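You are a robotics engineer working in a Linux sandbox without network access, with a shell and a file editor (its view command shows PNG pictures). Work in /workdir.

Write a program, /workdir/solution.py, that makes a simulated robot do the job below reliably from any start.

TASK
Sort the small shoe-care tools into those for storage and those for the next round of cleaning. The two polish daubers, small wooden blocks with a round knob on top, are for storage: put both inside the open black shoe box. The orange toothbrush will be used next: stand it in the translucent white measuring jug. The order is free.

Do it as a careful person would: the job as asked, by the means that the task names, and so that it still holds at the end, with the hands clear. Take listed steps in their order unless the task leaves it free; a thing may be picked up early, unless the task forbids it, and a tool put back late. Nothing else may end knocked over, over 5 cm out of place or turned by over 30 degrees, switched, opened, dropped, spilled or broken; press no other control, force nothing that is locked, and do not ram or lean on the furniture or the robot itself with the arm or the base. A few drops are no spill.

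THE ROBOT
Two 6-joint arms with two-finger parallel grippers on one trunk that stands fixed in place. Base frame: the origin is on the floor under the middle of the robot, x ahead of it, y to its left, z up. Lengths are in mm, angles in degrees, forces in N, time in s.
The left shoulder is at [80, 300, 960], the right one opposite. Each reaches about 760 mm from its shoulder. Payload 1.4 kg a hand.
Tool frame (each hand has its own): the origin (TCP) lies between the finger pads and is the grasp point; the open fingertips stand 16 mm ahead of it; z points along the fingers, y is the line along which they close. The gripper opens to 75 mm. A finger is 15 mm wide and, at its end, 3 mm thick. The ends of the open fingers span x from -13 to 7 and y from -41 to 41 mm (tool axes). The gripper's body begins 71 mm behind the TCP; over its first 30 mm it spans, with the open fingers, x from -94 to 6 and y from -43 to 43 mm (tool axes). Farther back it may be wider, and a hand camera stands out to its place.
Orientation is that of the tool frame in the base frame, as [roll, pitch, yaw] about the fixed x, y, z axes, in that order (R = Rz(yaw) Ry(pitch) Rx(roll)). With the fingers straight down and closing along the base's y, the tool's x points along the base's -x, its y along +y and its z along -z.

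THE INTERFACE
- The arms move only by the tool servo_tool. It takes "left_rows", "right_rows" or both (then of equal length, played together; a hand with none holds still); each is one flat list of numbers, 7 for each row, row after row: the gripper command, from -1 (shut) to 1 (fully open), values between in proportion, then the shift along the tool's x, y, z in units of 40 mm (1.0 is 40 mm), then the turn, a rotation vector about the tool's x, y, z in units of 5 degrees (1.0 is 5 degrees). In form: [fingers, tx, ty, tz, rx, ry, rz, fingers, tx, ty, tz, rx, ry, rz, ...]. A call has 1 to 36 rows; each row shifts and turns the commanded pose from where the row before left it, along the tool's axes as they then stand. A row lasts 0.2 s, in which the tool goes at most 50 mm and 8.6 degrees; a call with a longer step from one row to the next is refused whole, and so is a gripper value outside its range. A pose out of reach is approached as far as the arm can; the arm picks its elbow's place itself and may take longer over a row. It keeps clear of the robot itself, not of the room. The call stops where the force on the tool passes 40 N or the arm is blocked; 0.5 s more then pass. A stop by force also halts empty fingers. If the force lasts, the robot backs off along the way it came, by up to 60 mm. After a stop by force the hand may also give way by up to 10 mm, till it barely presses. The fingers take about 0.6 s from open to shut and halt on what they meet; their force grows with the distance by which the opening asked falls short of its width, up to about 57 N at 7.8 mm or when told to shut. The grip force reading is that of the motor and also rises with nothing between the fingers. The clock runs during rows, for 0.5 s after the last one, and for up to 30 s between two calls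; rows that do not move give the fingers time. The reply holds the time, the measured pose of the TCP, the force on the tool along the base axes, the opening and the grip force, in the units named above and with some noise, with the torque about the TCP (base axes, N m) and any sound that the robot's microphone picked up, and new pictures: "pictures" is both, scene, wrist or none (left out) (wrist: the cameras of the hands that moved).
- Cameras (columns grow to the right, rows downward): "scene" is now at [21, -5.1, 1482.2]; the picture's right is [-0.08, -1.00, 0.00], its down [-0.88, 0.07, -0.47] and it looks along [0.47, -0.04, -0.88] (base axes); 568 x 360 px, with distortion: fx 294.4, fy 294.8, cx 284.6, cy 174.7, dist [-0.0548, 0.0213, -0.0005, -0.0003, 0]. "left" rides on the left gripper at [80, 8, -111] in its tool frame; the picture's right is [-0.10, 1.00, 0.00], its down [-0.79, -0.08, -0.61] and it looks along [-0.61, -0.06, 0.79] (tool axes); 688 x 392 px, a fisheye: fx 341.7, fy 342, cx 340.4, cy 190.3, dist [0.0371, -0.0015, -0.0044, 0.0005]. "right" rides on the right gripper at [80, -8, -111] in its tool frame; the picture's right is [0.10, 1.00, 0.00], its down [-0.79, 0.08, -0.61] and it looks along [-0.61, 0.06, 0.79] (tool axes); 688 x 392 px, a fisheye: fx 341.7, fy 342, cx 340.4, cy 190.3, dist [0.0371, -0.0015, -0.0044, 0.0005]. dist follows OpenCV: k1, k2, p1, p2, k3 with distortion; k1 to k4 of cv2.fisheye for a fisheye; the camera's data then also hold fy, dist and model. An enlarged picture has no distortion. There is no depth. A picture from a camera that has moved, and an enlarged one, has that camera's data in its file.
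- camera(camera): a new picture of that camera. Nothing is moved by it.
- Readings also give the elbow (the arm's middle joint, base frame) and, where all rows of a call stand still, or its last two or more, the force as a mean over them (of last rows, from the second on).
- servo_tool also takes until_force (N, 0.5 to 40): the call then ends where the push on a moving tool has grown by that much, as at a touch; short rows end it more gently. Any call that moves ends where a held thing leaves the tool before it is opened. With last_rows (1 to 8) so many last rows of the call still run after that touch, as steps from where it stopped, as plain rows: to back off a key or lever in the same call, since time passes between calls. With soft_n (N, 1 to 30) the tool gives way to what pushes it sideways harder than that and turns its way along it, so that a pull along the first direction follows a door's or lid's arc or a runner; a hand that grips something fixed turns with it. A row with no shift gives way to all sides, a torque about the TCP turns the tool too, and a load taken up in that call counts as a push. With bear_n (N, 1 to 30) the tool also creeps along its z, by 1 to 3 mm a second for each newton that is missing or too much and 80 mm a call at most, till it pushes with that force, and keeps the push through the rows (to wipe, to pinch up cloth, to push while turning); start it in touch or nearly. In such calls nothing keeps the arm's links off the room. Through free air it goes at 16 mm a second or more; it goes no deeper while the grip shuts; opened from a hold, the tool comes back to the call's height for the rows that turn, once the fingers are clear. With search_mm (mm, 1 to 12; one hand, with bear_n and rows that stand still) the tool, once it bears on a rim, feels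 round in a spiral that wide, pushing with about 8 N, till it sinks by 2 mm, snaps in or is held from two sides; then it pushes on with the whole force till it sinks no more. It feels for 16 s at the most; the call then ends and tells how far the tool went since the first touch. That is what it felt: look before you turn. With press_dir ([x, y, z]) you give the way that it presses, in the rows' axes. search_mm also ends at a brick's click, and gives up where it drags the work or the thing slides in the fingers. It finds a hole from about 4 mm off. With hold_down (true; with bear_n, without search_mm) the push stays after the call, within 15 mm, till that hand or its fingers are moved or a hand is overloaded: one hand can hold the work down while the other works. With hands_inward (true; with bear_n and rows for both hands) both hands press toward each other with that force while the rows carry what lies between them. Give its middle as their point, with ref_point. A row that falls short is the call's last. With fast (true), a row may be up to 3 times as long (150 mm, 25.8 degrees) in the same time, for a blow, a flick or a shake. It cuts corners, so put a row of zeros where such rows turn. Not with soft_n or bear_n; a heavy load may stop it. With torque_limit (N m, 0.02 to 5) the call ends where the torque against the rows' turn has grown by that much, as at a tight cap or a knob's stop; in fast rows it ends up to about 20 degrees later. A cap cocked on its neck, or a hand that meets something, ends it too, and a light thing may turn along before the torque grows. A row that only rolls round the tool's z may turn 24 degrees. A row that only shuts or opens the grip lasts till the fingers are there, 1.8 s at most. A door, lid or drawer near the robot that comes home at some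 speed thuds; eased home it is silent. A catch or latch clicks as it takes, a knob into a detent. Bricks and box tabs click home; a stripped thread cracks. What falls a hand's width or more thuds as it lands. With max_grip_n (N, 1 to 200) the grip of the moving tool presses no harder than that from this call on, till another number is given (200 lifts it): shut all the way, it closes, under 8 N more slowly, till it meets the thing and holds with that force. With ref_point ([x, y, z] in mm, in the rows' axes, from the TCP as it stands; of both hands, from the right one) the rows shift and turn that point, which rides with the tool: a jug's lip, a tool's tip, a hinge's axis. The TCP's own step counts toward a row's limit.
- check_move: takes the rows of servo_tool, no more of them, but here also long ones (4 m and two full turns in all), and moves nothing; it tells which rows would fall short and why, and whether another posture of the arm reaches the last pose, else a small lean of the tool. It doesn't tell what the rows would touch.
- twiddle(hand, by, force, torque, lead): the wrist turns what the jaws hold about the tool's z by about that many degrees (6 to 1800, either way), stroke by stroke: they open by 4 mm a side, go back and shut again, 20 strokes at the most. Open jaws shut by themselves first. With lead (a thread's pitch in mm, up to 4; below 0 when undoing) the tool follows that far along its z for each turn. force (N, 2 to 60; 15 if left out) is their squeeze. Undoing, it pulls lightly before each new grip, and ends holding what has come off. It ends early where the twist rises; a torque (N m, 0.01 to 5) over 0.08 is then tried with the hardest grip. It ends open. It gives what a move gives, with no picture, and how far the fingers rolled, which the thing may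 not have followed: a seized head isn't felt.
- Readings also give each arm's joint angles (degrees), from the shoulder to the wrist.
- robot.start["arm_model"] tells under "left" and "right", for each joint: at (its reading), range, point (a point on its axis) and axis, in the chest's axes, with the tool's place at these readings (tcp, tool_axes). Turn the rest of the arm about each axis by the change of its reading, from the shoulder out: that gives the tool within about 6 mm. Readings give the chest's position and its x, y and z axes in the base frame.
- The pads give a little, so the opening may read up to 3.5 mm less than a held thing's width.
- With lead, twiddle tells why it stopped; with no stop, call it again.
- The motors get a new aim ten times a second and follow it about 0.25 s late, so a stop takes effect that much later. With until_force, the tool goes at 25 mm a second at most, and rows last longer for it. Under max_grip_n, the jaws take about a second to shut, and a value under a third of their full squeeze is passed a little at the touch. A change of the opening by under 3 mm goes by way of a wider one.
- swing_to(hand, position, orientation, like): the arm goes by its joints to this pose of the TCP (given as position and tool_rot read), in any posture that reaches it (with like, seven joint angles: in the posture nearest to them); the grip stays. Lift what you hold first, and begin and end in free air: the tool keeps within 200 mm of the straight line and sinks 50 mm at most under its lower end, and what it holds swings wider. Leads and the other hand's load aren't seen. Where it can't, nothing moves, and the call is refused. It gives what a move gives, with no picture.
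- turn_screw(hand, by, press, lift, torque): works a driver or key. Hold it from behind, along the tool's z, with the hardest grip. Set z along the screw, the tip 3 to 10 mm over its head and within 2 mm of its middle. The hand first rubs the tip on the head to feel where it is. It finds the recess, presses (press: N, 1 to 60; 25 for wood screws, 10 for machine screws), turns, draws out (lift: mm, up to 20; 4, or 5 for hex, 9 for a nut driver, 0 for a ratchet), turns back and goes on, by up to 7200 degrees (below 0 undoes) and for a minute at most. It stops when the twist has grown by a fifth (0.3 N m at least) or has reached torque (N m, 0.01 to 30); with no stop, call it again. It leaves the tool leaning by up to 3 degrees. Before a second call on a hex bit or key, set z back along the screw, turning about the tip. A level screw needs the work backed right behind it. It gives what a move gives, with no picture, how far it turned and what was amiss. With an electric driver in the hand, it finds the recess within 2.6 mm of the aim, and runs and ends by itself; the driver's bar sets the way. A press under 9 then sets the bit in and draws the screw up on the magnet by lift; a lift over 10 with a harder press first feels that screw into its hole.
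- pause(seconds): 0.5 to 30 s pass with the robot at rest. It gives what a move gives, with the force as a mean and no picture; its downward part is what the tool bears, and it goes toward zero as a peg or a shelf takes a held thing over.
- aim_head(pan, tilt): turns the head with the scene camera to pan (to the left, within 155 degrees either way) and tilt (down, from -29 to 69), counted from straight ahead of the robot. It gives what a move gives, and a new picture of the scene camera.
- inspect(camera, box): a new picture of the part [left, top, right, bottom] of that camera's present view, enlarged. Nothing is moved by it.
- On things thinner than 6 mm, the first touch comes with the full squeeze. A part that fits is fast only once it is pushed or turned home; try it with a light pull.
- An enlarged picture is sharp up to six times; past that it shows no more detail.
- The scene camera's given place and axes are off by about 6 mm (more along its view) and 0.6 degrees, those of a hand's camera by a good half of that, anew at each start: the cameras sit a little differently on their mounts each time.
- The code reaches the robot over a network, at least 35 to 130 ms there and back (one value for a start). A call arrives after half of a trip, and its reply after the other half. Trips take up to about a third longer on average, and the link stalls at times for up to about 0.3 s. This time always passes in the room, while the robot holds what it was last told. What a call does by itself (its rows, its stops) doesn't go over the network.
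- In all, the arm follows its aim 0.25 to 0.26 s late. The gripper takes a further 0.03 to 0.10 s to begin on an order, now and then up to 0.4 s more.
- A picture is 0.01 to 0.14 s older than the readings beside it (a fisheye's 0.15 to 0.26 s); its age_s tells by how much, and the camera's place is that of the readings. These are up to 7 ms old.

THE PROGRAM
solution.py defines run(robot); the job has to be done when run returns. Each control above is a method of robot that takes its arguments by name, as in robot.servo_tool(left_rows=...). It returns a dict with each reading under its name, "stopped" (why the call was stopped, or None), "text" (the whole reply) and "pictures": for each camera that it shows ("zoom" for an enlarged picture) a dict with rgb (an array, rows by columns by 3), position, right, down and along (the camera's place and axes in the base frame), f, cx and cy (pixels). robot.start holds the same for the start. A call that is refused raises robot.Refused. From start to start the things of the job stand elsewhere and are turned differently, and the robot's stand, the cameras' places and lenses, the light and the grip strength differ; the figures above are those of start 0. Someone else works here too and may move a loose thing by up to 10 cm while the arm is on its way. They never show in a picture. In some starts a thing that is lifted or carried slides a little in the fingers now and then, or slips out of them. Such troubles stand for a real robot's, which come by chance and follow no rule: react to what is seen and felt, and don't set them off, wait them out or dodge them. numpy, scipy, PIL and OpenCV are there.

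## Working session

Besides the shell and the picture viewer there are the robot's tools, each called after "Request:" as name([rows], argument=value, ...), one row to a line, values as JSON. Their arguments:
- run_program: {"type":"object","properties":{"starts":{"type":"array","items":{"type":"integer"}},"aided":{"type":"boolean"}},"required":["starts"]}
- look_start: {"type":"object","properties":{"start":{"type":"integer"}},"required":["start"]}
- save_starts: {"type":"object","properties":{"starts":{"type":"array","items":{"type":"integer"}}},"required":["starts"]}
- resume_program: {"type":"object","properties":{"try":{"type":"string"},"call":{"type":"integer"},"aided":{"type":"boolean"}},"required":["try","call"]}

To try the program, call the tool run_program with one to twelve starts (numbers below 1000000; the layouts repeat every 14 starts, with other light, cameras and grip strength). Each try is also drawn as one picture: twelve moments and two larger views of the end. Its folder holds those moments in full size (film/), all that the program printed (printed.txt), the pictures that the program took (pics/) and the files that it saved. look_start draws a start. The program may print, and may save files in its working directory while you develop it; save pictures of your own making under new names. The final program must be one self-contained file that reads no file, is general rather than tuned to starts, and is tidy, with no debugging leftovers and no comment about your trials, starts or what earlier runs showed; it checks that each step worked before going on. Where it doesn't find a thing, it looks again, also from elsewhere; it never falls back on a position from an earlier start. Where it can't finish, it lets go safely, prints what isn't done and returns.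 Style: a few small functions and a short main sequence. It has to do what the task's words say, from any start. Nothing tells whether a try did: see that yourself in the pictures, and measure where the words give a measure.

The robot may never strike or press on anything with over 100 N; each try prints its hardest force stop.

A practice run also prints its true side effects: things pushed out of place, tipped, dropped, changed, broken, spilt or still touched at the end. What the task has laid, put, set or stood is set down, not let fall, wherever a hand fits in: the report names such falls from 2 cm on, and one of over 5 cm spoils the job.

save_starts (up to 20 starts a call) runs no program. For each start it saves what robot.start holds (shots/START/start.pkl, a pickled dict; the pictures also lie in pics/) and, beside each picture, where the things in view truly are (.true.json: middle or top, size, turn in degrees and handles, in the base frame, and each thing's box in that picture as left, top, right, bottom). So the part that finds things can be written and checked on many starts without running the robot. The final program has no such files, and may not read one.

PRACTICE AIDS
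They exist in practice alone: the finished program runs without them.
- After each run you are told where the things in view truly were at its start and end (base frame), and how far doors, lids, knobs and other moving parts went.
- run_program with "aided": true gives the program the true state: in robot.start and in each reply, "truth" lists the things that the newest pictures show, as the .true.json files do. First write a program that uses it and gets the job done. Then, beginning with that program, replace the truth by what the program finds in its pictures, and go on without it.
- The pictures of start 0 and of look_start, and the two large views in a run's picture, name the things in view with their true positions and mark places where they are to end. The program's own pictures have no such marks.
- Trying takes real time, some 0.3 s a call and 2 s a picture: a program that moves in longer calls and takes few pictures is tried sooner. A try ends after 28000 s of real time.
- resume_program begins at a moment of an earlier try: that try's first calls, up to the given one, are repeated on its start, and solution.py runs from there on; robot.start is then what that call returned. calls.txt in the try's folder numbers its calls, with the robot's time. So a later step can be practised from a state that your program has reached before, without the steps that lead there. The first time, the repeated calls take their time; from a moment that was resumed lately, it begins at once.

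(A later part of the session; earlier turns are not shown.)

Request:
run_program(starts=[320,321,322,323,324,325,326,327,328,329,330,331])

```text
start 320: the program ran to its end; ended at 251 s after 150 calls; force stops 0; side effects: none; picture: runs/075_start320/film.png
truly, at the start (base frame, mm): black polish dauber middle [617.0, 48.0, 790.0], turned -61.0 degrees; shoe box middle [593.0, 306.0, 808.0], turned 91.0 degrees; brown polish dauber middle [685.0, 73.0, 790.0], turned -152.0 degrees; toothbrush middle [711.0, -47.0, 758.0], turned -173.0 degrees; measuring jug middle [521.0, -281.0, 822.0], turned 166.0 degrees; wooden shoe brush middle [765.0, -285.0, 767.0], turned -32.0 degrees; scrubber handle middle [761.0, -121.0, 803.0], turned to 14.9 degrees (shut 0.0, open 80.0); front box flap middle [730.0, 535.0, 954.0], turned to 0.1 degrees (shut -245.0, open 0.0); box lid middle [560.0, 670.0, 768.0], turned -90.0 degrees
truly, at the end (base frame, mm): black polish dauber middle [604.0, 307.0, 794.0], turned -32.0 degrees; shoe box middle [593.0, 306.0, 808.0], turned 91.0 degrees; brown polish dauber middle [597.0, 228.0, 794.0], turned -145.0 degrees; toothbrush middle [552.0, -302.0, 837.0], turned 10.0 degrees; measuring jug middle [520.0, -282.0, 822.0], turned 166.0 degrees; front box flap middle [730.0, 535.0, 954.0], turned to 0.1 degrees (shut -245.0, open 0.0)
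truly, parts that move: scrubber handle turns from 0 (shut) to 80 (open) degrees: 14.9 at the start, 14.9 to 14.9 on the way, 14.9 at the end; front box flap turns from -245 (shut) to 0 (open) degrees: 0.1 at the start, 0.1 to 0.1 on the way, 0.1 at the end; right box flap turns from -255 (shut) to 0 (open) degrees: 0.1 at the start, 0.1 to 0.1 on the way, 0.1 at the end
Done: both daubers are in the box and the toothbrush stands in the jug.

start 321: the program ran to its end; ended at 271 s after 146 calls; force stops 0; side effects: none; picture: runs/075_start321/film.png
truly, at the start (base frame, mm): black polish dauber middle [510.0, -3.0, 790.0], turned 157.0 degrees; shoe box middle [503.0, 263.0, 808.0], turned 1.0 degrees; brown polish dauber middle [648.0, 49.0, 790.0], turned -53.0 degrees; toothbrush middle [510.0, -155.0, 758.0], turned -180.0 degrees; measuring jug middle [470.0, -372.0, 822.0], turned 96.0 degrees; front box flap middle [680.0, 485.0, 954.0], turned to 0.1 degrees (shut -245.0, open 0.0); box lid middle [510.0, 620.0, 768.0], turned -90.0 degrees; charging lead plug middle [795.0, 281.0, 753.0], turned 165.0 degrees; wooden shoe brush middle [715.0, -335.0, 767.0], turned -32.0 degrees; scrubber handle middle [711.0, -171.0, 803.0], turned to 14.9 degrees (shut 0.0, open 80.0)
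truly, at the end (base frame, mm): black polish dauber middle [485.0, 266.0, 794.0], turned 106.0 degrees; shoe box middle [503.0, 263.0, 808.0], turned 1.0 degrees; brown polish dauber middle [561.0, 259.0, 794.0], turned -46.0 degrees; toothbrush middle [480.0, -377.0, 838.0], turned 50.0 degrees; measuring jug middle [470.0, -372.0, 822.0], turned 96.0 degrees; front box flap middle [680.0, 485.0, 954.0], turned to 0.1 degrees (shut -245.0, open 0.0); box lid middle [510.0, 620.0, 768.0], turned -90.0 degrees
truly, parts that move: front box flap turns from -245 (shut) to 0 (open) degrees: 0.1 at the start, 0.1 to 0.1 on the way, 0.1 at the end; scrubber handle turns from 0 (shut) to 80 (open) degrees: 14.9 at the start, 14.9 to 14.9 on the way, 14.9 at the end; right box flap turns from -255 (shut) to 0 (open) degrees: 0.1 at the start, 0.1 to 0.1 on the way, 0.1 at the end
The toothbrush wasn't picked up.
Done: both daubers are in the box and the toothbrush stands in the jug.

start 322: the program ran to its end; ended at 276 s after 146 calls; force stops 0; side effects: none; picture: runs/075_start322/film.png
truly, at the start (base frame, mm): black polish dauber middle [464.0, -1.0, 790.0], turned -83.0 degrees; shoe box middle [584.0, 243.0, 808.0], turned -79.0 degrees; brown polish dauber middle [686.0, 21.0, 790.0], turned 33.0 degrees; toothbrush middle [518.0, -98.0, 758.0], turned 29.0 degrees; measuring jug middle [553.0, -283.0, 822.0], turned 172.0 degrees; box lid middle [560.0, 620.0, 768.0], turned -90.0 degrees; wooden shoe brush middle [765.0, -335.0, 767.0], turned -32.0 degrees; front box flap middle [730.0, 485.0, 954.0], turned to 0.1 degrees (shut -245.0, open 0.0); scrubber handle middle [761.0, -171.0, 803.0], turned to 14.9 degrees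 (shut 0.0, open 80.0)
truly, at the end (base frame, mm): black polish dauber middle [582.0, 236.0, 794.0], turned -62.0 degrees; shoe box middle [584.0, 243.0, 808.0], turned -79.0 degrees; brown polish dauber middle [637.0, 205.0, 794.0], turned -18.0 degrees; toothbrush middle [586.0, -273.0, 842.0], turned 44.0 degrees; measuring jug middle [553.0, -283.0, 822.0], turned 173.0 degrees; front box flap middle [730.0, 485.0, 954.0], turned to 0.1 degrees (shut -245.0, open 0.0)
truly, parts that move: front box flap turns from -245 (shut) to 0 (open) degrees: 0.1 at the start, 0.1 to 0.1 on the way, 0.1 at the end; scrubber handle turns from 0 (shut) to 80 (open) degrees: 14.9 at the start, 14.9 to 14.9 on the way, 14.9 at the end; right box flap turns from -255 (shut) to 0 (open) degrees: 0.1 at the start, 0.1 to 0.1 on the way, 0.1 at the end
The toothbrush wasn't picked up.
Done: both daubers are in the box and the toothbrush stands in the jug.

start 323: the program ran to its end; ended at 175 s after 95 calls; force stops 0; side effects: none; picture: runs/075_start323/film.png
truly, at the start (base frame, mm): black polish dauber middle [475.0, 112.0, 790.0], turned -171.0 degrees; shoe box middle [528.0, 371.0, 808.0], turned 80.0 degrees; brown polish dauber middle [626.0, 121.0, 790.0], turned -107.0 degrees; toothbrush middle [528.0, -21.0, 758.0], turned -174.0 degrees; measuring jug middle [540.0, -249.0, 822.0], turned 179.0 degrees; wooden shoe brush middle [765.0, -235.0, 767.0], turned -32.0 degrees; scrubber handle middle [761.0, -71.0, 803.0], turned to 14.9 degrees (shut 0.0, open 80.0); front box flap middle [730.0, 585.0, 954.0], turned to 0.1 degrees (shut -245.0, open 0.0)
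truly, at the end (base frame, mm): black polish dauber middle [532.0, 347.0, 794.0], turned 22.0 degrees; shoe box middle [528.0, 371.0, 808.0], turned 80.0 degrees; brown polish dauber middle [548.0, 425.0, 794.0], turned -54.0 degrees; toothbrush middle [563.0, -227.0, 843.0], turned 74.0 degrees; measuring jug middle [540.0, -249.0, 822.0], turned 179.0 degrees
truly, parts that move: scrubber handle turns from 0 (shut) to 80 (open) degrees: 14.9 at the start, 14.9 to 14.9 on the way, 14.9 at the end; front box flap turns from -245 (shut) to 0 (open) degrees: 0.1 at the start, 0.1 to 0.1 on the way, 0.1 at the end; right box flap turns from -255 (shut) to 0 (open) degrees: 0.1 at the start, 0.1 to 0.1 on the way, 0.1 at the end
Done: both daubers are in the box and the toothbrush stands in the jug.

start 324: the program ran to its end; ended at 223 s after 129 calls; force stops 0; side effects: none; picture: runs/075_start324/film.png
truly, at the start (base frame, mm): black polish dauber middle [501.0, 69.0, 790.0], turned 166.0 degrees; shoe box middle [593.0, 280.0, 808.0], turned 80.0 degrees; brown polish dauber middle [705.0, -9.0, 790.0], turned -170.0 degrees; toothbrush middle [586.0, -97.0, 758.0], turned 162.0 degrees; measuring jug middle [523.0, -284.0, 822.0], turned 141.0 degrees; wooden shoe brush middle [765.0, -285.0, 767.0], turned -32.0 degrees; front box flap middle [730.0, 535.0, 954.0], turned to 0.1 degrees (shut -245.0, open 0.0); scrubber handle middle [761.0, -121.0, 803.0], turned to 14.9 degrees (shut 0.0, open 80.0); box lid middle [560.0, 670.0, 768.0], turned -90.0 degrees
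truly, at the end (base frame, mm): black polish dauber middle [574.0, 204.0, 794.0], turned 33.0 degrees; shoe box middle [593.0, 280.0, 808.0], turned 80.0 degrees; brown polish dauber middle [595.0, 278.0, 794.0], turned -89.0 degrees; toothbrush middle [543.0, -319.0, 844.0], turned -86.0 degrees; measuring jug middle [523.0, -284.0, 822.0], turned 141.0 degrees; front box flap middle [730.0, 535.0, 954.0], turned to 0.1 degrees (shut -245.0, open 0.0)
truly, parts that move: front box flap turns from -245 (shut) to 0 (open) degrees: 0.1 at the start, 0.1 to 0.1 on the way, 0.1 at the end; scrubber handle turns from 0 (shut) to 80 (open) degrees: 14.9 at the start, 14.9 to 14.9 on the way, 14.9 at the end; right box flap turns from -255 (shut) to 0 (open) degrees: 0.1 at the start, 0.1 to 0.1 on the way, 0.1 at the end
Done: both daubers are in the box and the toothbrush stands in the jug.

start 325: the program ran to its end; ended at 348 s after 195 calls; force stops 0; side effects: none; picture: runs/075_start325/film.png
truly, at the start (base frame, mm): black polish dauber middle [560.0, 116.0, 790.0], turned -59.0 degrees; shoe box middle [565.0, 282.0, 808.0], turned -1.0 degrees; brown polish dauber middle [664.0, 122.0, 790.0], turned -35.0 degrees; toothbrush middle [615.0, -18.0, 758.0], turned 1.0 degrees; measuring jug middle [482.0, -236.0, 822.0], turned 126.0 degrees; wooden shoe brush middle [715.0, -235.0, 767.0], turned -32.0 degrees; scrubber handle middle [711.0, -71.0, 803.0], turned to 14.9 degrees (shut 0.0, open 80.0); front box flap middle [680.0, 585.0, 954.0], turned to 0.1 degrees (shut -245.0, open 0.0); white scrubber middle [778.0, -105.0, 778.0], turned -27.0 degrees; scrubber pad middle [771.0, -101.0, 759.0]; box lid middle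 [510.0, 720.0, 768.0], turned -90.0 degrees
truly, at the end (base frame, mm): black polish dauber middle [537.0, 280.0, 794.0], turned -15.0 degrees; shoe box middle [565.0, 282.0, 808.0], turned -1.0 degrees; brown polish dauber middle [624.0, 270.0, 794.0], turned -64.0 degrees; toothbrush middle [512.0, -251.0, 842.0], turned -1.0 degrees; measuring jug middle [482.0, -236.0, 822.0], turned 126.0 degrees; front box flap middle [680.0, 585.0, 954.0], turned to 0.1 degrees (shut -245.0, open 0.0)
truly, parts that move: scrubber handle turns from 0 (shut) to 80 (open) degrees: 14.9 at the start, 14.9 to 15.2 on the way, 15.2 at the end; front box flap turns from -245 (shut) to 0 (open) degrees: 0.1 at the start, 0.1 to 0.1 on the way, 0.1 at the end; right box flap turns from -255 (shut) to 0 (open) degrees: 0.1 at the start, 0.1 to 0.1 on the way, 0.1 at the end
The toothbrush wasn't picked up.
Done: both daubers are in the box and the toothbrush stands in the jug.

start 326: the program ran to its end; ended at 195 s after 101 calls; force stops 0; side effects: none; picture: runs/075_start326/film.png
truly, at the start (base frame, mm): black polish dauber middle [471.0, 78.0, 790.0], turned 126.0 degrees; shoe box middle [473.0, 325.0, 808.0], turned -94.0 degrees; brown polish dauber middle [637.0, 167.0, 790.0], turned -88.0 degrees; toothbrush middle [470.0, -29.0, 758.0], turned 153.0 degrees; measuring jug middle [470.0, -252.0, 822.0], turned 13.0 degrees; front box flap middle [680.0, 535.0, 954.0], turned to 0.1 degrees (shut -245.0, open 0.0); box lid middle [510.0, 670.0, 768.0], turned -90.0 degrees; wooden shoe brush middle [715.0, -285.0, 767.0], turned -32.0 degrees
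truly, at the end (base frame, mm): black polish dauber middle [478.0, 348.0, 794.0], turned 173.0 degrees; shoe box middle [473.0, 325.0, 808.0], turned -94.0 degrees; brown polish dauber middle [477.0, 282.0, 794.0], turned 174.0 degrees; toothbrush middle [462.0, -260.0, 836.0], turned -91.0 degrees; measuring jug middle [470.0, -252.0, 822.0], turned 13.0 degrees; front box flap middle [680.0, 535.0, 954.0], turned to 0.1 degrees (shut -245.0, open 0.0)
truly, parts that move: front box flap turns from -245 (shut) to 0 (open) degrees: 0.1 at the start, 0.1 to 0.1 on the way, 0.1 at the end; scrubber handle turns from 0 (shut) to 80 (open) degrees: 14.9 at the start, 14.9 to 14.9 on the way, 14.9 at the end; right box flap turns from -255 (shut) to 0 (open) degrees: 0.1 at the start, 0.1 to 0.1 on the way, 0.1 at the end
Done: both daubers are in the box and the toothbrush stands in the jug.

start 327: the program ran to its end; ended at 385 s after 206 calls; force stops 0; side effects: none; picture: runs/075_start327/film.png
truly, at the start (base frame, mm): black polish dauber middle [534.0, 20.0, 790.0], turned -6.0 degrees; shoe box middle [592.0, 226.0, 808.0], turned -6.0 degrees; brown polish dauber middle [695.0, 71.0, 790.0], turned 52.0 degrees; toothbrush middle [516.0, -33.0, 758.0], turned 6.0 degrees; measuring jug middle [566.0, -191.0, 822.0], turned 65.0 degrees; wooden shoe brush middle [765.0, -285.0, 767.0], turned -32.0 degrees; front box flap middle [730.0, 535.0, 954.0], turned to 0.1 degrees (shut -245.0, open 0.0); scrubber handle middle [761.0, -121.0, 803.0], turned to 14.9 degrees (shut 0.0, open 80.0); box lid middle [560.0, 670.0, 768.0], turned -90.0 degrees
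truly, at the end (base frame, mm): black polish dauber middle [568.0, 228.0, 794.0], turned -49.0 degrees; shoe box middle [592.0, 226.0, 808.0], turned -6.0 degrees; brown polish dauber middle [642.0, 257.0, 794.0], turned 57.0 degrees; toothbrush middle [577.0, -194.0, 841.0], turned 31.0 degrees; measuring jug middle [566.0, -191.0, 822.0], turned 66.0 degrees; front box flap middle [730.0, 535.0, 954.0], turned to 0.1 degrees (shut -245.0, open 0.0)
truly, parts that move: front box flap turns from -245 (shut) to 0 (open) degrees: 0.1 at the start, 0.1 to 0.1 on the way, 0.1 at the end; scrubber handle turns from 0 (shut) to 80 (open) degrees: 14.9 at the start, 14.9 to 14.9 on the way, 14.9 at the end; right box flap turns from -255 (shut) to 0 (open) degrees: 0.1 at the start, 0.1 to 0.1 on the way, 0.1 at the end
The toothbrush wasn't picked up.
The toothbrush wasn't picked up.
Done: both daubers are in the box and the toothbrush stands in the jug.

start 328: the program ran to its end; ended at 306 s after 162 calls; force stops 0; side effects: none; picture: runs/075_start328/film.png
truly, at the start (base frame, mm): black polish dauber middle [444.0, 24.0, 790.0], turned -87.0 degrees; shoe box middle [567.0, 227.0, 808.0], turned 89.0 degrees; brown polish dauber middle [651.0, 26.0, 790.0], turned 21.0 degrees; toothbrush middle [560.0, -90.0, 758.0], turned -19.0 degrees; measuring jug middle [521.0, -251.0, 822.0], turned 33.0 degrees; wooden shoe brush middle [715.0, -335.0, 767.0], turned -32.0 degrees; front box flap middle [680.0, 485.0, 954.0], turned to 0.1 degrees (shut -245.0, open 0.0); scrubber handle middle [711.0, -171.0, 803.0], turned to 14.9 degrees (shut 0.0, open 80.0); box lid middle [510.0, 620.0, 768.0], turned -90.0 degrees; white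 scrubber middle [778.0, -205.0, 778.0], turned -27.0 degrees; scrubber pad middle [771.0, -201.0, 759.0]; charging lead plug middle [795.0, 281.0, 753.0], turned 165.0 degrees
truly, at the end (base frame, mm): black polish dauber middle [540.0, 234.0, 794.0], turned 59.0 degrees; shoe box middle [567.0, 227.0, 808.0], turned 89.0 degrees; brown polish dauber middle [579.0, 150.0, 794.0], turned -103.0 degrees; toothbrush middle [524.0, -274.0, 842.0], turned -45.0 degrees; measuring jug middle [521.0, -251.0, 822.0], turned 33.0 degrees; front box flap middle [680.0, 485.0, 954.0], turned to 0.1 degrees (shut -245.0, open 0.0); box lid middle [510.0, 620.0, 768.0], turned -90.0 degrees
truly, parts that move: front box flap turns from -245 (shut) to 0 (open) degrees: 0.1 at the start, 0.1 to 0.1 on the way, 0.1 at the end; scrubber handle turns from 0 (shut) to 80 (open) degrees: 14.9 at the start, 14.9 to 14.9 on the way, 14.9 at the end; right box flap turns from -255 (shut) to 0 (open) degrees: 0.1 at the start, 0.1 to 0.1 on the way, 0.1 at the end
Done: both daubers are in the box and the toothbrush stands in the jug.

start 329: the program ran to its end; ended at 236 s after 144 calls; force stops 0; side effects: none; picture: runs/075_start329/film.png
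truly, at the start (base frame, mm): black polish dauber middle [624.0, -47.0, 790.0], turned -54.0 degrees; shoe box middle [610.0, 240.0, 808.0], turned -90.0 degrees; brown polish dauber middle [683.0, 44.0, 790.0], turned 102.0 degrees; toothbrush middle [526.0, -87.0, 758.0], turned -73.0 degrees; measuring jug middle [581.0, -378.0, 822.0], turned -21.0 degrees; box lid middle [610.0, 620.0, 768.0], turned -90.0 degrees; wooden shoe brush middle [815.0, -335.0, 767.0], turned -32.0 degrees; front box flap middle [780.0, 485.0, 954.0], turned to 0.1 degrees (shut -245.0, open 0.0); scrubber handle middle [811.0, -171.0, 803.0], turned to 14.9 degrees (shut 0.0, open 80.0)
truly, at the end (base frame, mm): black polish dauber middle [635.0, 162.0, 794.0], turned -88.0 degrees; shoe box middle [610.0, 240.0, 808.0], turned -90.0 degrees; brown polish dauber middle [628.0, 295.0, 794.0], turned 163.0 degrees; toothbrush middle [580.0, -385.0, 841.0], turned -60.0 degrees; measuring jug middle [581.0, -378.0, 822.0], turned -21.0 degrees
truly, parts that move: front box flap turns from -245 (shut) to 0 (open) degrees: 0.1 at the start, 0.1 to 0.1 on the way, 0.1 at the end; scrubber handle turns from 0 (shut) to 80 (open) degrees: 14.9 at the start, 14.9 to 14.9 on the way, 14.9 at the end; right box flap turns from -255 (shut) to 0 (open) degrees: 0.1 at the start, 0.1 to 0.1 on the way, 0.1 at the end
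Done: both daubers are in the box and the toothbrush stands in the jug.

start 330: the program ran to its end; ended at 249 s after 131 calls; force stops 0; side effects: none; picture: runs/075_start330/film.png
truly, at the start (base frame, mm): black polish dauber middle [644.0, -36.0, 790.0], turned 156.0 degrees; shoe box middle [512.0, 261.0, 808.0], turned -91.0 degrees; brown polish dauber middle [664.0, 31.0, 790.0], turned 67.0 degrees; toothbrush middle [512.0, -102.0, 758.0], turned 26.0 degrees; measuring jug middle [518.0, -357.0, 822.0], turned -43.0 degrees; box lid middle [560.0, 620.0, 768.0], turned -90.0 degrees; front box flap middle [730.0, 485.0, 954.0], turned to 0.1 degrees (shut -245.0, open 0.0); wooden shoe brush middle [765.0, -335.0, 767.0], turned -32.0 degrees; scrubber handle middle [761.0, -171.0, 803.0], turned to 14.9 degrees (shut 0.0, open 80.0)
truly, at the end (base frame, mm): black polish dauber middle [533.0, 298.0, 794.0], turned -108.0 degrees; shoe box middle [512.0, 261.0, 808.0], turned -91.0 degrees; brown polish dauber middle [521.0, 210.0, 794.0], turned -12.0 degrees; toothbrush middle [526.0, -338.0, 842.0], turned 23.0 degrees; measuring jug middle [518.0, -357.0, 822.0], turned -43.0 degrees; front box flap middle [730.0, 485.0, 954.0], turned to 0.1 degrees (shut -245.0, open 0.0)
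truly, parts that move: front box flap turns from -245 (shut) to 0 (open) degrees: 0.1 at the start, 0.1 to 0.1 on the way, 0.1 at the end; scrubber handle turns from 0 (shut) to 80 (open) degrees: 14.9 at the start, 14.9 to 14.9 on the way, 14.9 at the end; right box flap turns from -255 (shut) to 0 (open) degrees: 0.1 at the start, 0.1 to 0.1 on the way, 0.1 at the end
Done: both daubers are in the box and the toothbrush stands in the jug.

start 331: the program ran to its end; ended at 190 s after 110 calls; force stops 0; side effects: none; picture: runs/075_start331/film.png
truly, at the start (base frame, mm): black polish dauber middle [571.0, -10.0, 790.0], turned -91.0 degrees; shoe box middle [530.0, 310.0, 808.0], turned -76.0 degrees; brown polish dauber middle [646.0, 7.0, 790.0], turned 162.0 degrees; toothbrush middle [518.0, 19.0, 758.0], turned -91.0 degrees; measuring jug middle [524.0, -312.0, 822.0], turned -83.0 degrees; wooden shoe brush middle [715.0, -285.0, 767.0], turned -32.0 degrees; scrubber handle middle [711.0, -121.0, 803.0], turned to 14.9 degrees (shut 0.0, open 80.0); front box flap middle [680.0, 535.0, 954.0], turned to 0.1 degrees (shut -245.0, open 0.0); box lid middle [510.0, 670.0, 768.0], turned -90.0 degrees; white scrubber middle [778.0, -155.0, 778.0], turned -27.0 degrees; scrubber pad middle [771.0, -151.0, 759.0]; charging lead plug middle [795.0, 331.0, 753.0], turned 165.0 degrees
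truly, at the end (base frame, mm): black polish dauber middle [514.0, 381.0, 794.0], turned 45.0 degrees; shoe box middle [530.0, 310.0, 808.0], turned -76.0 degrees; brown polish dauber middle [558.0, 256.0, 794.0], turned 102.0 degrees; toothbrush middle [537.0, -294.0, 839.0], turned 7.0 degrees; measuring jug middle [524.0, -311.0, 822.0], turned -83.0 degrees; front box flap middle [680.0, 535.0, 954.0], turned to 0.1 degrees (shut -245.0, open 0.0)
truly, parts that move: scrubber handle turns from 0 (shut) to 80 (open) degrees: 14.9 at the start, 14.9 to 14.9 on the way, 14.9 at the end; front box flap turns from -245 (shut) to 0 (open) degrees: 0.1 at the start, 0.1 to 0.1 on the way, 0.1 at the end; right box flap turns from -255 (shut) to 0 (open) degrees: 0.1 at the start, 0.1 to 0.1 on the way, 0.1 at the end
Done: both daubers are in the box and the toothbrush stands in the jug.
```

Request:
run_program(starts=[332,333,334,335,336,337,338,339,340,341,342,343])

```text
start 332: the program ran to its end; ended at 295 s after 166 calls; force stops 0; side effects: none; picture: runs/076_start332/film.png
truly, at the start (base frame, mm): black polish dauber middle [579.0, 125.0, 790.0], turned -84.0 degrees; shoe box middle [560.0, 340.0, 808.0], turned -90.0 degrees; brown polish dauber middle [701.0, 137.0, 790.0], turned -11.0 degrees; toothbrush middle [561.0, 41.0, 758.0], turned -1.0 degrees; measuring jug middle [640.0, -79.0, 822.0], turned 3.0 degrees; wooden shoe brush middle [765.0, -235.0, 767.0], turned -32.0 degrees; scrubber handle middle [761.0, -71.0, 803.0], turned to 14.9 degrees (shut 0.0, open 80.0); front box flap middle [730.0, 585.0, 954.0], turned to 0.1 degrees (shut -245.0, open 0.0)
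truly, at the end (base frame, mm): black polish dauber middle [561.0, 379.0, 794.0], turned -43.0 degrees; shoe box middle [560.0, 340.0, 808.0], turned -90.0 degrees; brown polish dauber middle [580.0, 242.0, 794.0], turned -108.0 degrees; toothbrush middle [635.0, -70.0, 839.0], turned 48.0 degrees; measuring jug middle [640.0, -79.0, 822.0], turned 3.0 degrees; front box flap middle [730.0, 585.0, 954.0], turned to 0.1 degrees (shut -245.0, open 0.0)
truly, parts that move: scrubber handle turns from 0 (shut) to 80 (open) degrees: 14.9 at the start, 14.9 to 14.9 on the way, 14.9 at the end; front box flap turns from -245 (shut) to 0 (open) degrees: 0.1 at the start, 0.1 to 0.1 on the way, 0.1 at the end; right box flap turns from -255 (shut) to 0 (open) degrees: 0.1 at the start, 0.1 to 0.1 on the way, 0.1 at the end
The toothbrush wasn't picked up.
Done: both daubers are in the box and the toothbrush stands in the jug.

start 333: the program ran to its end; ended at 212 s after 122 calls; force stops 0; side effects: none; picture: runs/076_start333/film.png
truly, at the start (base frame, mm): black polish dauber middle [566.0, 12.0, 790.0], turned -155.0 degrees; shoe box middle [557.0, 267.0, 808.0], turned 67.0 degrees; brown polish dauber middle [649.0, -25.0, 790.0], turned -19.0 degrees; toothbrush middle [628.0, -101.0, 758.0], turned -166.0 degrees; measuring jug middle [558.0, -351.0, 822.0], turned -123.0 degrees; box lid middle [560.0, 620.0, 768.0], turned -90.0 degrees; front box flap middle [730.0, 485.0, 954.0], turned to 0.1 degrees (shut -245.0, open 0.0); wooden shoe brush middle [765.0, -335.0, 767.0], turned -32.0 degrees; scrubber handle middle [761.0, -171.0, 803.0], turned to 14.9 degrees (shut 0.0, open 80.0); white scrubber middle [828.0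, -205.0, 778.0], turned -27.0 degrees
truly, at the end (base frame, mm): black polish dauber middle [545.0, 183.0, 794.0], turned 98.0 degrees; shoe box middle [557.0, 267.0, 808.0], turned 67.0 degrees; brown polish dauber middle [578.0, 306.0, 794.0], turned 49.0 degrees; toothbrush middle [571.0, -331.0, 833.0], turned 57.0 degrees; measuring jug middle [558.0, -351.0, 822.0], turned -122.0 degrees; front box flap middle [730.0, 485.0, 954.0], turned to 0.1 degrees (shut -245.0, open 0.0)
truly, parts that move: front box flap turns from -245 (shut) to 0 (open) degrees: 0.1 at the start, 0.1 to 0.1 on the way, 0.1 at the end; scrubber handle turns from 0 (shut) to 80 (open) degrees: 14.9 at the start, 14.9 to 14.9 on the way, 14.9 at the end; right box flap turns from -255 (shut) to 0 (open) degrees: 0.1 at the start, 0.1 to 0.1 on the way, 0.1 at the end
The toothbrush wasn't picked up.
Done: both daubers are in the box and the toothbrush stands in the jug.

start 334: the program ran to its end; ended at 350 s after 193 calls; force stops 0; side effects: none; picture: runs/076_start334/film.png
truly, at the start (base frame, mm): black polish dauber middle [617.0, 48.0, 790.0], turned -61.0 degrees; shoe box middle [593.0, 306.0, 808.0], turned 91.0 degrees; brown polish dauber middle [685.0, 73.0, 790.0], turned -152.0 degrees; toothbrush middle [711.0, -47.0, 758.0], turned -173.0 degrees; measuring jug middle [521.0, -281.0, 822.0], turned 166.0 degrees; wooden shoe brush middle [765.0, -285.0, 767.0], turned -32.0 degrees; front box flap middle [730.0, 535.0, 954.0], turned to 0.1 degrees (shut -245.0, open 0.0); scrubber handle middle [761.0, -121.0, 803.0], turned to 14.9 degrees (shut 0.0, open 80.0); box lid middle [560.0, 670.0, 768.0], turned -90.0 degrees
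truly, at the end (base frame, mm): black polish dauber middle [593.0, 372.0, 794.0], turned 31.0 degrees; shoe box middle [593.0, 306.0, 808.0], turned 91.0 degrees; brown polish dauber middle [575.0, 301.0, 794.0], turned 180.0 degrees; toothbrush middle [548.0, -274.0, 840.0], turned 61.0 degrees; measuring jug middle [521.0, -281.0, 822.0], turned 166.0 degrees; front box flap middle [730.0, 535.0, 954.0], turned to 0.1 degrees (shut -245.0, open 0.0)
truly, parts that move: front box flap turns from -245 (shut) to 0 (open) degrees: 0.1 at the start, 0.1 to 0.1 on the way, 0.1 at the end; scrubber handle turns from 0 (shut) to 80 (open) degrees: 14.9 at the start, 14.9 to 14.9 on the way, 14.9 at the end; right box flap turns from -255 (shut) to 0 (open) degrees: 0.1 at the start, 0.1 to 0.1 on the way, 0.1 at the end
Stopped: stopped in row 9 (right hand): the held thing left the tool; the commanded pose is now the measured one
The toothbrush wasn't picked up.
The toothbrush wasn't picked up.
Stopped: stopped in row 1 (left hand): the held thing left the tool; the commanded pose is now the measured one
The toothbrush wasn't set down where it was meant to be.
Done: both daubers are in the box and the toothbrush stands in the jug.

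start 335: the program ran to its end; ended at 170 s after 96 calls; force stops 0; side effects: none; picture: runs/076_start335/film.png
truly, at the start (base frame, mm): black polish dauber middle [510.0, -3.0, 790.0], turned 157.0 degrees; shoe box middle [503.0, 263.0, 808.0], turned 1.0 degrees; brown polish dauber middle [648.0, 49.0, 790.0], turned -53.0 degrees; toothbrush middle [510.0, -155.0, 758.0], turned -180.0 degrees; measuring jug middle [470.0, -372.0, 822.0], turned 96.0 degrees; front box flap middle [680.0, 485.0, 954.0], turned to 0.1 degrees (shut -245.0, open 0.0); box lid middle [510.0, 620.0, 768.0], turned -90.0 degrees; charging lead plug middle [795.0, 281.0, 753.0], turned 165.0 degrees; wooden shoe brush middle [715.0, -335.0, 767.0], turned -32.0 degrees; scrubber handle middle [711.0, -171.0, 803.0], turned to 14.9 degrees (shut 0.0, open 80.0)
truly, at the end (base frame, mm): black polish dauber middle [485.0, 251.0, 794.0], turned -108.0 degrees; shoe box middle [503.0, 263.0, 808.0], turned 1.0 degrees; brown polish dauber middle [562.0, 255.0, 794.0], turned -47.0 degrees; toothbrush middle [476.0, -372.0, 839.0], turned 104.0 degrees; measuring jug middle [470.0, -372.0, 822.0], turned 96.0 degrees; front box flap middle [680.0, 485.0, 954.0], turned to 0.1 degrees (shut -245.0, open 0.0); box lid middle [510.0, 620.0, 768.0], turned -90.0 degrees
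truly, parts that move: front box flap turns from -245 (shut) to 0 (open) degrees: 0.1 at the start, 0.1 to 0.1 on the way, 0.1 at the end; scrubber handle turns from 0 (shut) to 80 (open) degrees: 14.9 at the start, 14.9 to 14.9 on the way, 14.9 at the end; right box flap turns from -255 (shut) to 0 (open) degrees: 0.1 at the start, 0.1 to 0.1 on the way, 0.1 at the end
Done: both daubers are in the box and the toothbrush stands in the jug.

start 336: the program ran to its end; ended at 232 s after 125 calls; force stops 0; side effects: none; picture: runs/076_start336/film.png
truly, at the start (base frame, mm): black polish dauber middle [464.0, -1.0, 790.0], turned -83.0 degrees; shoe box middle [584.0, 243.0, 808.0], turned -79.0 degrees; brown polish dauber middle [686.0, 21.0, 790.0], turned 33.0 degrees; toothbrush middle [518.0, -98.0, 758.0], turned 29.0 degrees; measuring jug middle [553.0, -283.0, 822.0], turned 172.0 degrees; box lid middle [560.0, 620.0, 768.0], turned -90.0 degrees; wooden shoe brush middle [765.0, -335.0, 767.0], turned -32.0 degrees; front box flap middle [730.0, 485.0, 954.0], turned to 0.1 degrees (shut -245.0, open 0.0); scrubber handle middle [761.0, -171.0, 803.0], turned to 14.9 degrees (shut 0.0, open 80.0); white scrubber middle [828.0, -205.0, 778.0], turned -27.0 degrees
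truly, at the end (base frame, mm): black polish dauber middle [590.0, 211.0, 794.0], turned 12.0 degrees; shoe box middle [584.0, 243.0, 808.0], turned -79.0 degrees; brown polish dauber middle [589.0, 319.0, 794.0], turned 103.0 degrees; toothbrush middle [577.0, -305.0, 842.0], turned -83.0 degrees; measuring jug middle [553.0, -283.0, 822.0], turned 172.0 degrees; front box flap middle [730.0, 485.0, 954.0], turned to 0.1 degrees (shut -245.0, open 0.0)
truly, parts that move: front box flap turns from -245 (shut) to 0 (open) degrees: 0.1 at the start, 0.1 to 0.1 on the way, 0.1 at the end; scrubber handle turns from 0 (shut) to 80 (open) degrees: 14.9 at the start, 14.9 to 14.9 on the way, 14.9 at the end; right box flap turns from -255 (shut) to 0 (open) degrees: 0.1 at the start, 0.1 to 0.1 on the way, 0.1 at the end
Done: both daubers are in the box and the toothbrush stands in the jug.

start 337: the program ran to its end; ended at 171 s after 94 calls; force stops 0; side effects: none; picture: runs/076_start337/film.png
truly, at the start (base frame, mm): black polish dauber middle [475.0, 112.0, 790.0], turned -171.0 degrees; shoe box middle [528.0, 371.0, 808.0], turned 80.0 degrees; brown polish dauber middle [626.0, 121.0, 790.0], turned -107.0 degrees; toothbrush middle [528.0, -21.0, 758.0], turned -174.0 degrees; measuring jug middle [540.0, -249.0, 822.0], turned 179.0 degrees; wooden shoe brush middle [765.0, -235.0, 767.0], turned -32.0 degrees; scrubber handle middle [761.0, -71.0, 803.0], turned to 14.9 degrees (shut 0.0, open 80.0); front box flap middle [730.0, 585.0, 954.0], turned to 0.1 degrees (shut -245.0, open 0.0)
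truly, at the end (base frame, mm): black polish dauber middle [525.0, 344.0, 794.0], turned -162.0 degrees; shoe box middle [528.0, 371.0, 808.0], turned 80.0 degrees; brown polish dauber middle [542.0, 420.0, 794.0], turned -55.0 degrees; toothbrush middle [564.0, -234.0, 840.0], turned 74.0 degrees; measuring jug middle [540.0, -249.0, 822.0], turned 179.0 degrees
truly, parts that move: scrubber handle turns from 0 (shut) to 80 (open) degrees: 14.9 at the start, 14.9 to 14.9 on the way, 14.9 at the end; front box flap turns from -245 (shut) to 0 (open) degrees: 0.1 at the start, 0.1 to 0.1 on the way, 0.1 at the end; right box flap turns from -255 (shut) to 0 (open) degrees: 0.1 at the start, 0.1 to 0.1 on the way, 0.1 at the end
Done: both daubers are in the box and the toothbrush stands in the jug.

start 338: the program ran to its end; ended at 177 s after 97 calls; force stops 0; side effects: none; picture: runs/076_start338/film.png
truly, at the start (base frame, mm): black polish dauber middle [501.0, 69.0, 790.0], turned 166.0 degrees; shoe box middle [593.0, 280.0, 808.0], turned 80.0 degrees; brown polish dauber middle [705.0, -9.0, 790.0], turned -170.0 degrees; toothbrush middle [586.0, -97.0, 758.0], turned 162.0 degrees; measuring jug middle [523.0, -284.0, 822.0], turned 141.0 degrees; wooden shoe brush middle [765.0, -285.0, 767.0], turned -32.0 degrees; scrubber handle middle [761.0, -121.0, 803.0], turned to 14.9 degrees (shut 0.0, open 80.0); front box flap middle [730.0, 535.0, 954.0], turned to 0.1 degrees (shut -245.0, open 0.0); box lid middle [560.0, 670.0, 768.0], turned -90.0 degrees
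truly, at the end (base frame, mm): black polish dauber middle [550.0, 256.0, 794.0], turned -72.0 degrees; shoe box middle [593.0, 280.0, 808.0], turned 80.0 degrees; brown polish dauber middle [623.0, 299.0, 794.0], turned -113.0 degrees; toothbrush middle [541.0, -276.0, 841.0], turned 90.0 degrees; measuring jug middle [523.0, -284.0, 822.0], turned 141.0 degrees; front box flap middle [730.0, 535.0, 954.0], turned to 0.1 degrees (shut -245.0, open 0.0)
truly, parts that move: scrubber handle turns from 0 (shut) to 80 (open) degrees: 14.9 at the start, 14.9 to 14.9 on the way, 14.9 at the end; front box flap turns from -245 (shut) to 0 (open) degrees: 0.1 at the start, 0.1 to 0.1 on the way, 0.1 at the end; right box flap turns from -255 (shut) to 0 (open) degrees: 0.1 at the start, 0.1 to 0.1 on the way, 0.1 at the end
Done: both daubers are in the box and the toothbrush stands in the jug.

start 339: the program ran to its end; ended at 319 s after 171 calls; force stops 0; side effects: none; picture: runs/076_start339/film.png
truly, at the start (base frame, mm): black polish dauber middle [560.0, 116.0, 790.0], turned -59.0 degrees; shoe box middle [565.0, 282.0, 808.0], turned -1.0 degrees; brown polish dauber middle [664.0, 122.0, 790.0], turned -35.0 degrees; toothbrush middle [615.0, -18.0, 758.0], turned 1.0 degrees; measuring jug middle [482.0, -236.0, 822.0], turned 126.0 degrees; wooden shoe brush middle [715.0, -235.0, 767.0], turned -32.0 degrees; scrubber handle middle [711.0, -71.0, 803.0], turned to 14.9 degrees (shut 0.0, open 80.0); front box flap middle [680.0, 585.0, 954.0], turned to 0.1 degrees (shut -245.0, open 0.0); white scrubber middle [778.0, -105.0, 778.0], turned -27.0 degrees; scrubber pad middle [771.0, -101.0, 759.0]; box lid middle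 [510.0, 720.0, 768.0], turned -90.0 degrees
truly, at the end (base frame, mm): black polish dauber middle [547.0, 278.0, 794.0], turned -15.0 degrees; shoe box middle [565.0, 282.0, 808.0], turned -1.0 degrees; brown polish dauber middle [629.0, 278.0, 794.0], turned -49.0 degrees; toothbrush middle [508.0, -251.0, 840.0], turned -13.0 degrees; measuring jug middle [482.0, -236.0, 822.0], turned 126.0 degrees; front box flap middle [680.0, 585.0, 954.0], turned to 0.1 degrees (shut -245.0, open 0.0)
truly, parts that move: scrubber handle turns from 0 (shut) to 80 (open) degrees: 14.9 at the start, 14.9 to 14.9 on the way, 14.9 at the end; front box flap turns from -245 (shut) to 0 (open) degrees: 0.1 at the start, 0.1 to 0.1 on the way, 0.1 at the end; right box flap turns from -255 (shut) to 0 (open) degrees: 0.1 at the start, 0.1 to 0.1 on the way, 0.1 at the end
The toothbrush wasn't picked up.
Done: both daubers are in the box and the toothbrush stands in the jug.

start 340: the program ran to its end; ended at 195 s after 104 calls; force stops 0; side effects: none; picture: runs/076_start340/film.png
truly, at the start (base frame, mm): black polish dauber middle [471.0, 78.0, 790.0], turned 126.0 degrees; shoe box middle [473.0, 325.0, 808.0], turned -94.0 degrees; brown polish dauber middle [637.0, 167.0, 790.0], turned -88.0 degrees; toothbrush middle [470.0, -29.0, 758.0], turned 153.0 degrees; measuring jug middle [470.0, -252.0, 822.0], turned 13.0 degrees; front box flap middle [680.0, 535.0, 954.0], turned to 0.1 degrees (shut -245.0, open 0.0); box lid middle [510.0, 670.0, 768.0], turned -90.0 degrees; wooden shoe brush middle [715.0, -285.0, 767.0], turned -32.0 degrees
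truly, at the end (base frame, mm): black polish dauber middle [485.0, 336.0, 794.0], turned -52.0 degrees; shoe box middle [473.0, 325.0, 808.0], turned -94.0 degrees; brown polish dauber middle [480.0, 286.0, 794.0], turned 158.0 degrees; toothbrush middle [458.0, -270.0, 839.0], turned -85.0 degrees; measuring jug middle [470.0, -252.0, 822.0], turned 13.0 degrees; front box flap middle [680.0, 535.0, 954.0], turned to 0.1 degrees (shut -245.0, open 0.0)
truly, parts that move: front box flap turns from -245 (shut) to 0 (open) degrees: 0.1 at the start, 0.1 to 0.1 on the way, 0.1 at the end; scrubber handle turns from 0 (shut) to 80 (open) degrees: 14.9 at the start, 14.9 to 14.9 on the way, 14.9 at the end; right box flap turns from -255 (shut) to 0 (open) degrees: 0.1 at the start, 0.1 to 0.1 on the way, 0.1 at the end
Done: both daubers are in the box and the toothbrush stands in the jug.

start 341: the program ran to its end; ended at 243 s after 136 calls; force stops 0; side effects: none; picture: runs/076_start341/film.png
truly, at the start (base frame, mm): black polish dauber middle [534.0, 20.0, 790.0], turned -6.0 degrees; shoe box middle [592.0, 226.0, 808.0], turned -6.0 degrees; brown polish dauber middle [695.0, 71.0, 790.0], turned 52.0 degrees; toothbrush middle [516.0, -33.0, 758.0], turned 6.0 degrees; measuring jug middle [566.0, -191.0, 822.0], turned 65.0 degrees; wooden shoe brush middle [765.0, -285.0, 767.0], turned -32.0 degrees; front box flap middle [730.0, 535.0, 954.0], turned to 0.1 degrees (shut -245.0, open 0.0); scrubber handle middle [761.0, -121.0, 803.0], turned to 14.9 degrees (shut 0.0, open 80.0); box lid middle [560.0, 670.0, 768.0], turned -90.0 degrees
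truly, at the end (base frame, mm): black polish dauber middle [613.0, 221.0, 794.0], turned 26.0 degrees; shoe box middle [592.0, 226.0, 808.0], turned -6.0 degrees; brown polish dauber middle [708.0, 247.0, 794.0], turned 58.0 degrees; toothbrush middle [575.0, -205.0, 839.0], turned 1.0 degrees; measuring jug middle [566.0, -191.0, 822.0], turned 66.0 degrees; front box flap middle [730.0, 535.0, 954.0], turned to 0.1 degrees (shut -245.0, open 0.0)
truly, parts that move: front box flap turns from -245 (shut) to 0 (open) degrees: 0.1 at the start, 0.1 to 0.1 on the way, 0.1 at the end; scrubber handle turns from 0 (shut) to 80 (open) degrees: 14.9 at the start, 14.9 to 14.9 on the way, 14.9 at the end; right box flap turns from -255 (shut) to 0 (open) degrees: 0.1 at the start, 0.1 to 0.1 on the way, 0.1 at the end
Done: both daubers are in the box and the toothbrush stands in the jug.

start 342: the program ran to its end; ended at 286 s after 154 calls; force stops 0; side effects: none; picture: runs/076_start342/film.png
truly, at the start (base frame, mm): black polish dauber middle [444.0, 24.0, 790.0], turned -87.0 degrees; shoe box middle [567.0, 227.0, 808.0], turned 89.0 degrees; brown polish dauber middle [651.0, 26.0, 790.0], turned 21.0 degrees; toothbrush middle [560.0, -90.0, 758.0], turned -19.0 degrees; measuring jug middle [521.0, -251.0, 822.0], turned 33.0 degrees; wooden shoe brush middle [715.0, -335.0, 767.0], turned -32.0 degrees; front box flap middle [680.0, 485.0, 954.0], turned to 0.1 degrees (shut -245.0, open 0.0); scrubber handle middle [711.0, -171.0, 803.0], turned to 14.9 degrees (shut 0.0, open 80.0); box lid middle [510.0, 620.0, 768.0], turned -90.0 degrees; white scrubber middle [778.0, -205.0, 778.0], turned -27.0 degrees; scrubber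 pad middle [771.0, -201.0, 759.0]; charging lead plug middle [795.0, 281.0, 753.0], turned 165.0 degrees
truly, at the end (base frame, mm): black polish dauber middle [566.0, 217.0, 794.0], turned -135.0 degrees; shoe box middle [567.0, 227.0, 808.0], turned 89.0 degrees; brown polish dauber middle [569.0, 291.0, 794.0], turned 43.0 degrees; toothbrush middle [531.0, -256.0, 842.0], turned 10.0 degrees; measuring jug middle [521.0, -251.0, 822.0], turned 33.0 degrees; front box flap middle [680.0, 485.0, 954.0], turned to 0.1 degrees (shut -245.0, open 0.0); box lid middle [510.0, 620.0, 768.0], turned -90.0 degrees
truly, parts that move: front box flap turns from -245 (shut) to 0 (open) degrees: 0.1 at the start, 0.1 to 0.1 on the way, 0.1 at the end; scrubber handle turns from 0 (shut) to 80 (open) degrees: 14.9 at the start, 14.9 to 14.9 on the way, 14.9 at the end; right box flap turns from -255 (shut) to 0 (open) degrees: 0.1 at the start, 0.1 to 0.1 on the way, 0.1 at the end
Done: both daubers are in the box and the toothbrush stands in the jug.

start 343: the program ran to its end; ended at 314 s after 185 calls; force stops 0; side effects: none; picture: runs/076_start343/film.png
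truly, at the start (base frame, mm): black polish dauber middle [624.0, -47.0, 790.0], turned -54.0 degrees; shoe box middle [610.0, 240.0, 808.0], turned -90.0 degrees; brown polish dauber middle [683.0, 44.0, 790.0], turned 102.0 degrees; toothbrush middle [526.0, -87.0, 758.0], turned -73.0 degrees; measuring jug middle [581.0, -378.0, 822.0], turned -21.0 degrees; box lid middle [610.0, 620.0, 768.0], turned -90.0 degrees; front box flap middle [780.0, 485.0, 954.0], turned to 0.1 degrees (shut -245.0, open 0.0); wooden shoe brush middle [815.0, -335.0, 767.0], turned -32.0 degrees; scrubber handle middle [811.0, -171.0, 803.0], turned to 14.9 degrees (shut 0.0, open 80.0)
truly, at the end (base frame, mm): black polish dauber middle [634.0, 168.0, 794.0], turned -90.0 degrees; shoe box middle [610.0, 240.0, 808.0], turned -90.0 degrees; brown polish dauber middle [631.0, 299.0, 794.0], turned -164.0 degrees; toothbrush middle [586.0, -382.0, 841.0], turned -6.0 degrees; measuring jug middle [581.0, -378.0, 822.0], turned -21.0 degrees
truly, parts that move: front box flap turns from -245 (shut) to 0 (open) degrees: 0.1 at the start, 0.1 to 0.1 on the way, 0.1 at the end; scrubber handle turns from 0 (shut) to 80 (open) degrees: 14.9 at the start, 14.9 to 14.9 on the way, 14.9 at the end; right box flap turns from -255 (shut) to 0 (open) degrees: 0.1 at the start, 0.1 to 0.1 on the way, 0.1 at the end
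The toothbrush wasn't picked up.
Done: both daubers are in the box and the toothbrush stands in the jug.
```

```bash
cd /workdir && wc -l solution.py && cmp solution.py dev/final_v7.py && echo same && python -c "import ast;ast.parse(open('solution.py').read());print('parses')" && grep -nE "open\(|pickle|truth|imwrite|np\.save|np\.load|TODO|debug" solution.py; ls runs | tail -26; cat runs/076_start334/printed.txt; echo ----; cat runs/076_start343/printed.txt
```

```text
1252 solution.py
same
parses
074_start318
074_start319
075_start320
075_start321
075_start322
075_start323
075_start324
075_start325
075_start326
075_start327
075_start328
075_start329
075_start330
075_start331
076_start332
076_start333
076_start334
076_start335
076_start336
076_start337
076_start338
076_start339
076_start340
076_start341
076_start342
076_start343
Stopped: stopped in row 9 (right hand): the held thing left the tool; the commanded pose is now the measured one
The toothbrush wasn't picked up.
The toothbrush wasn't picked up.
Stopped: stopped in row 1 (left hand): the held thing left the tool; the commanded pose is now the measured one
The toothbrush wasn't set down where it was meant to be.
Done: both daubers are in the box and the toothbrush stands in the jug.
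----
The toothbrush wasn't picked up.
Done: both daubers are in the box and the toothbrush stands in the jug.
```

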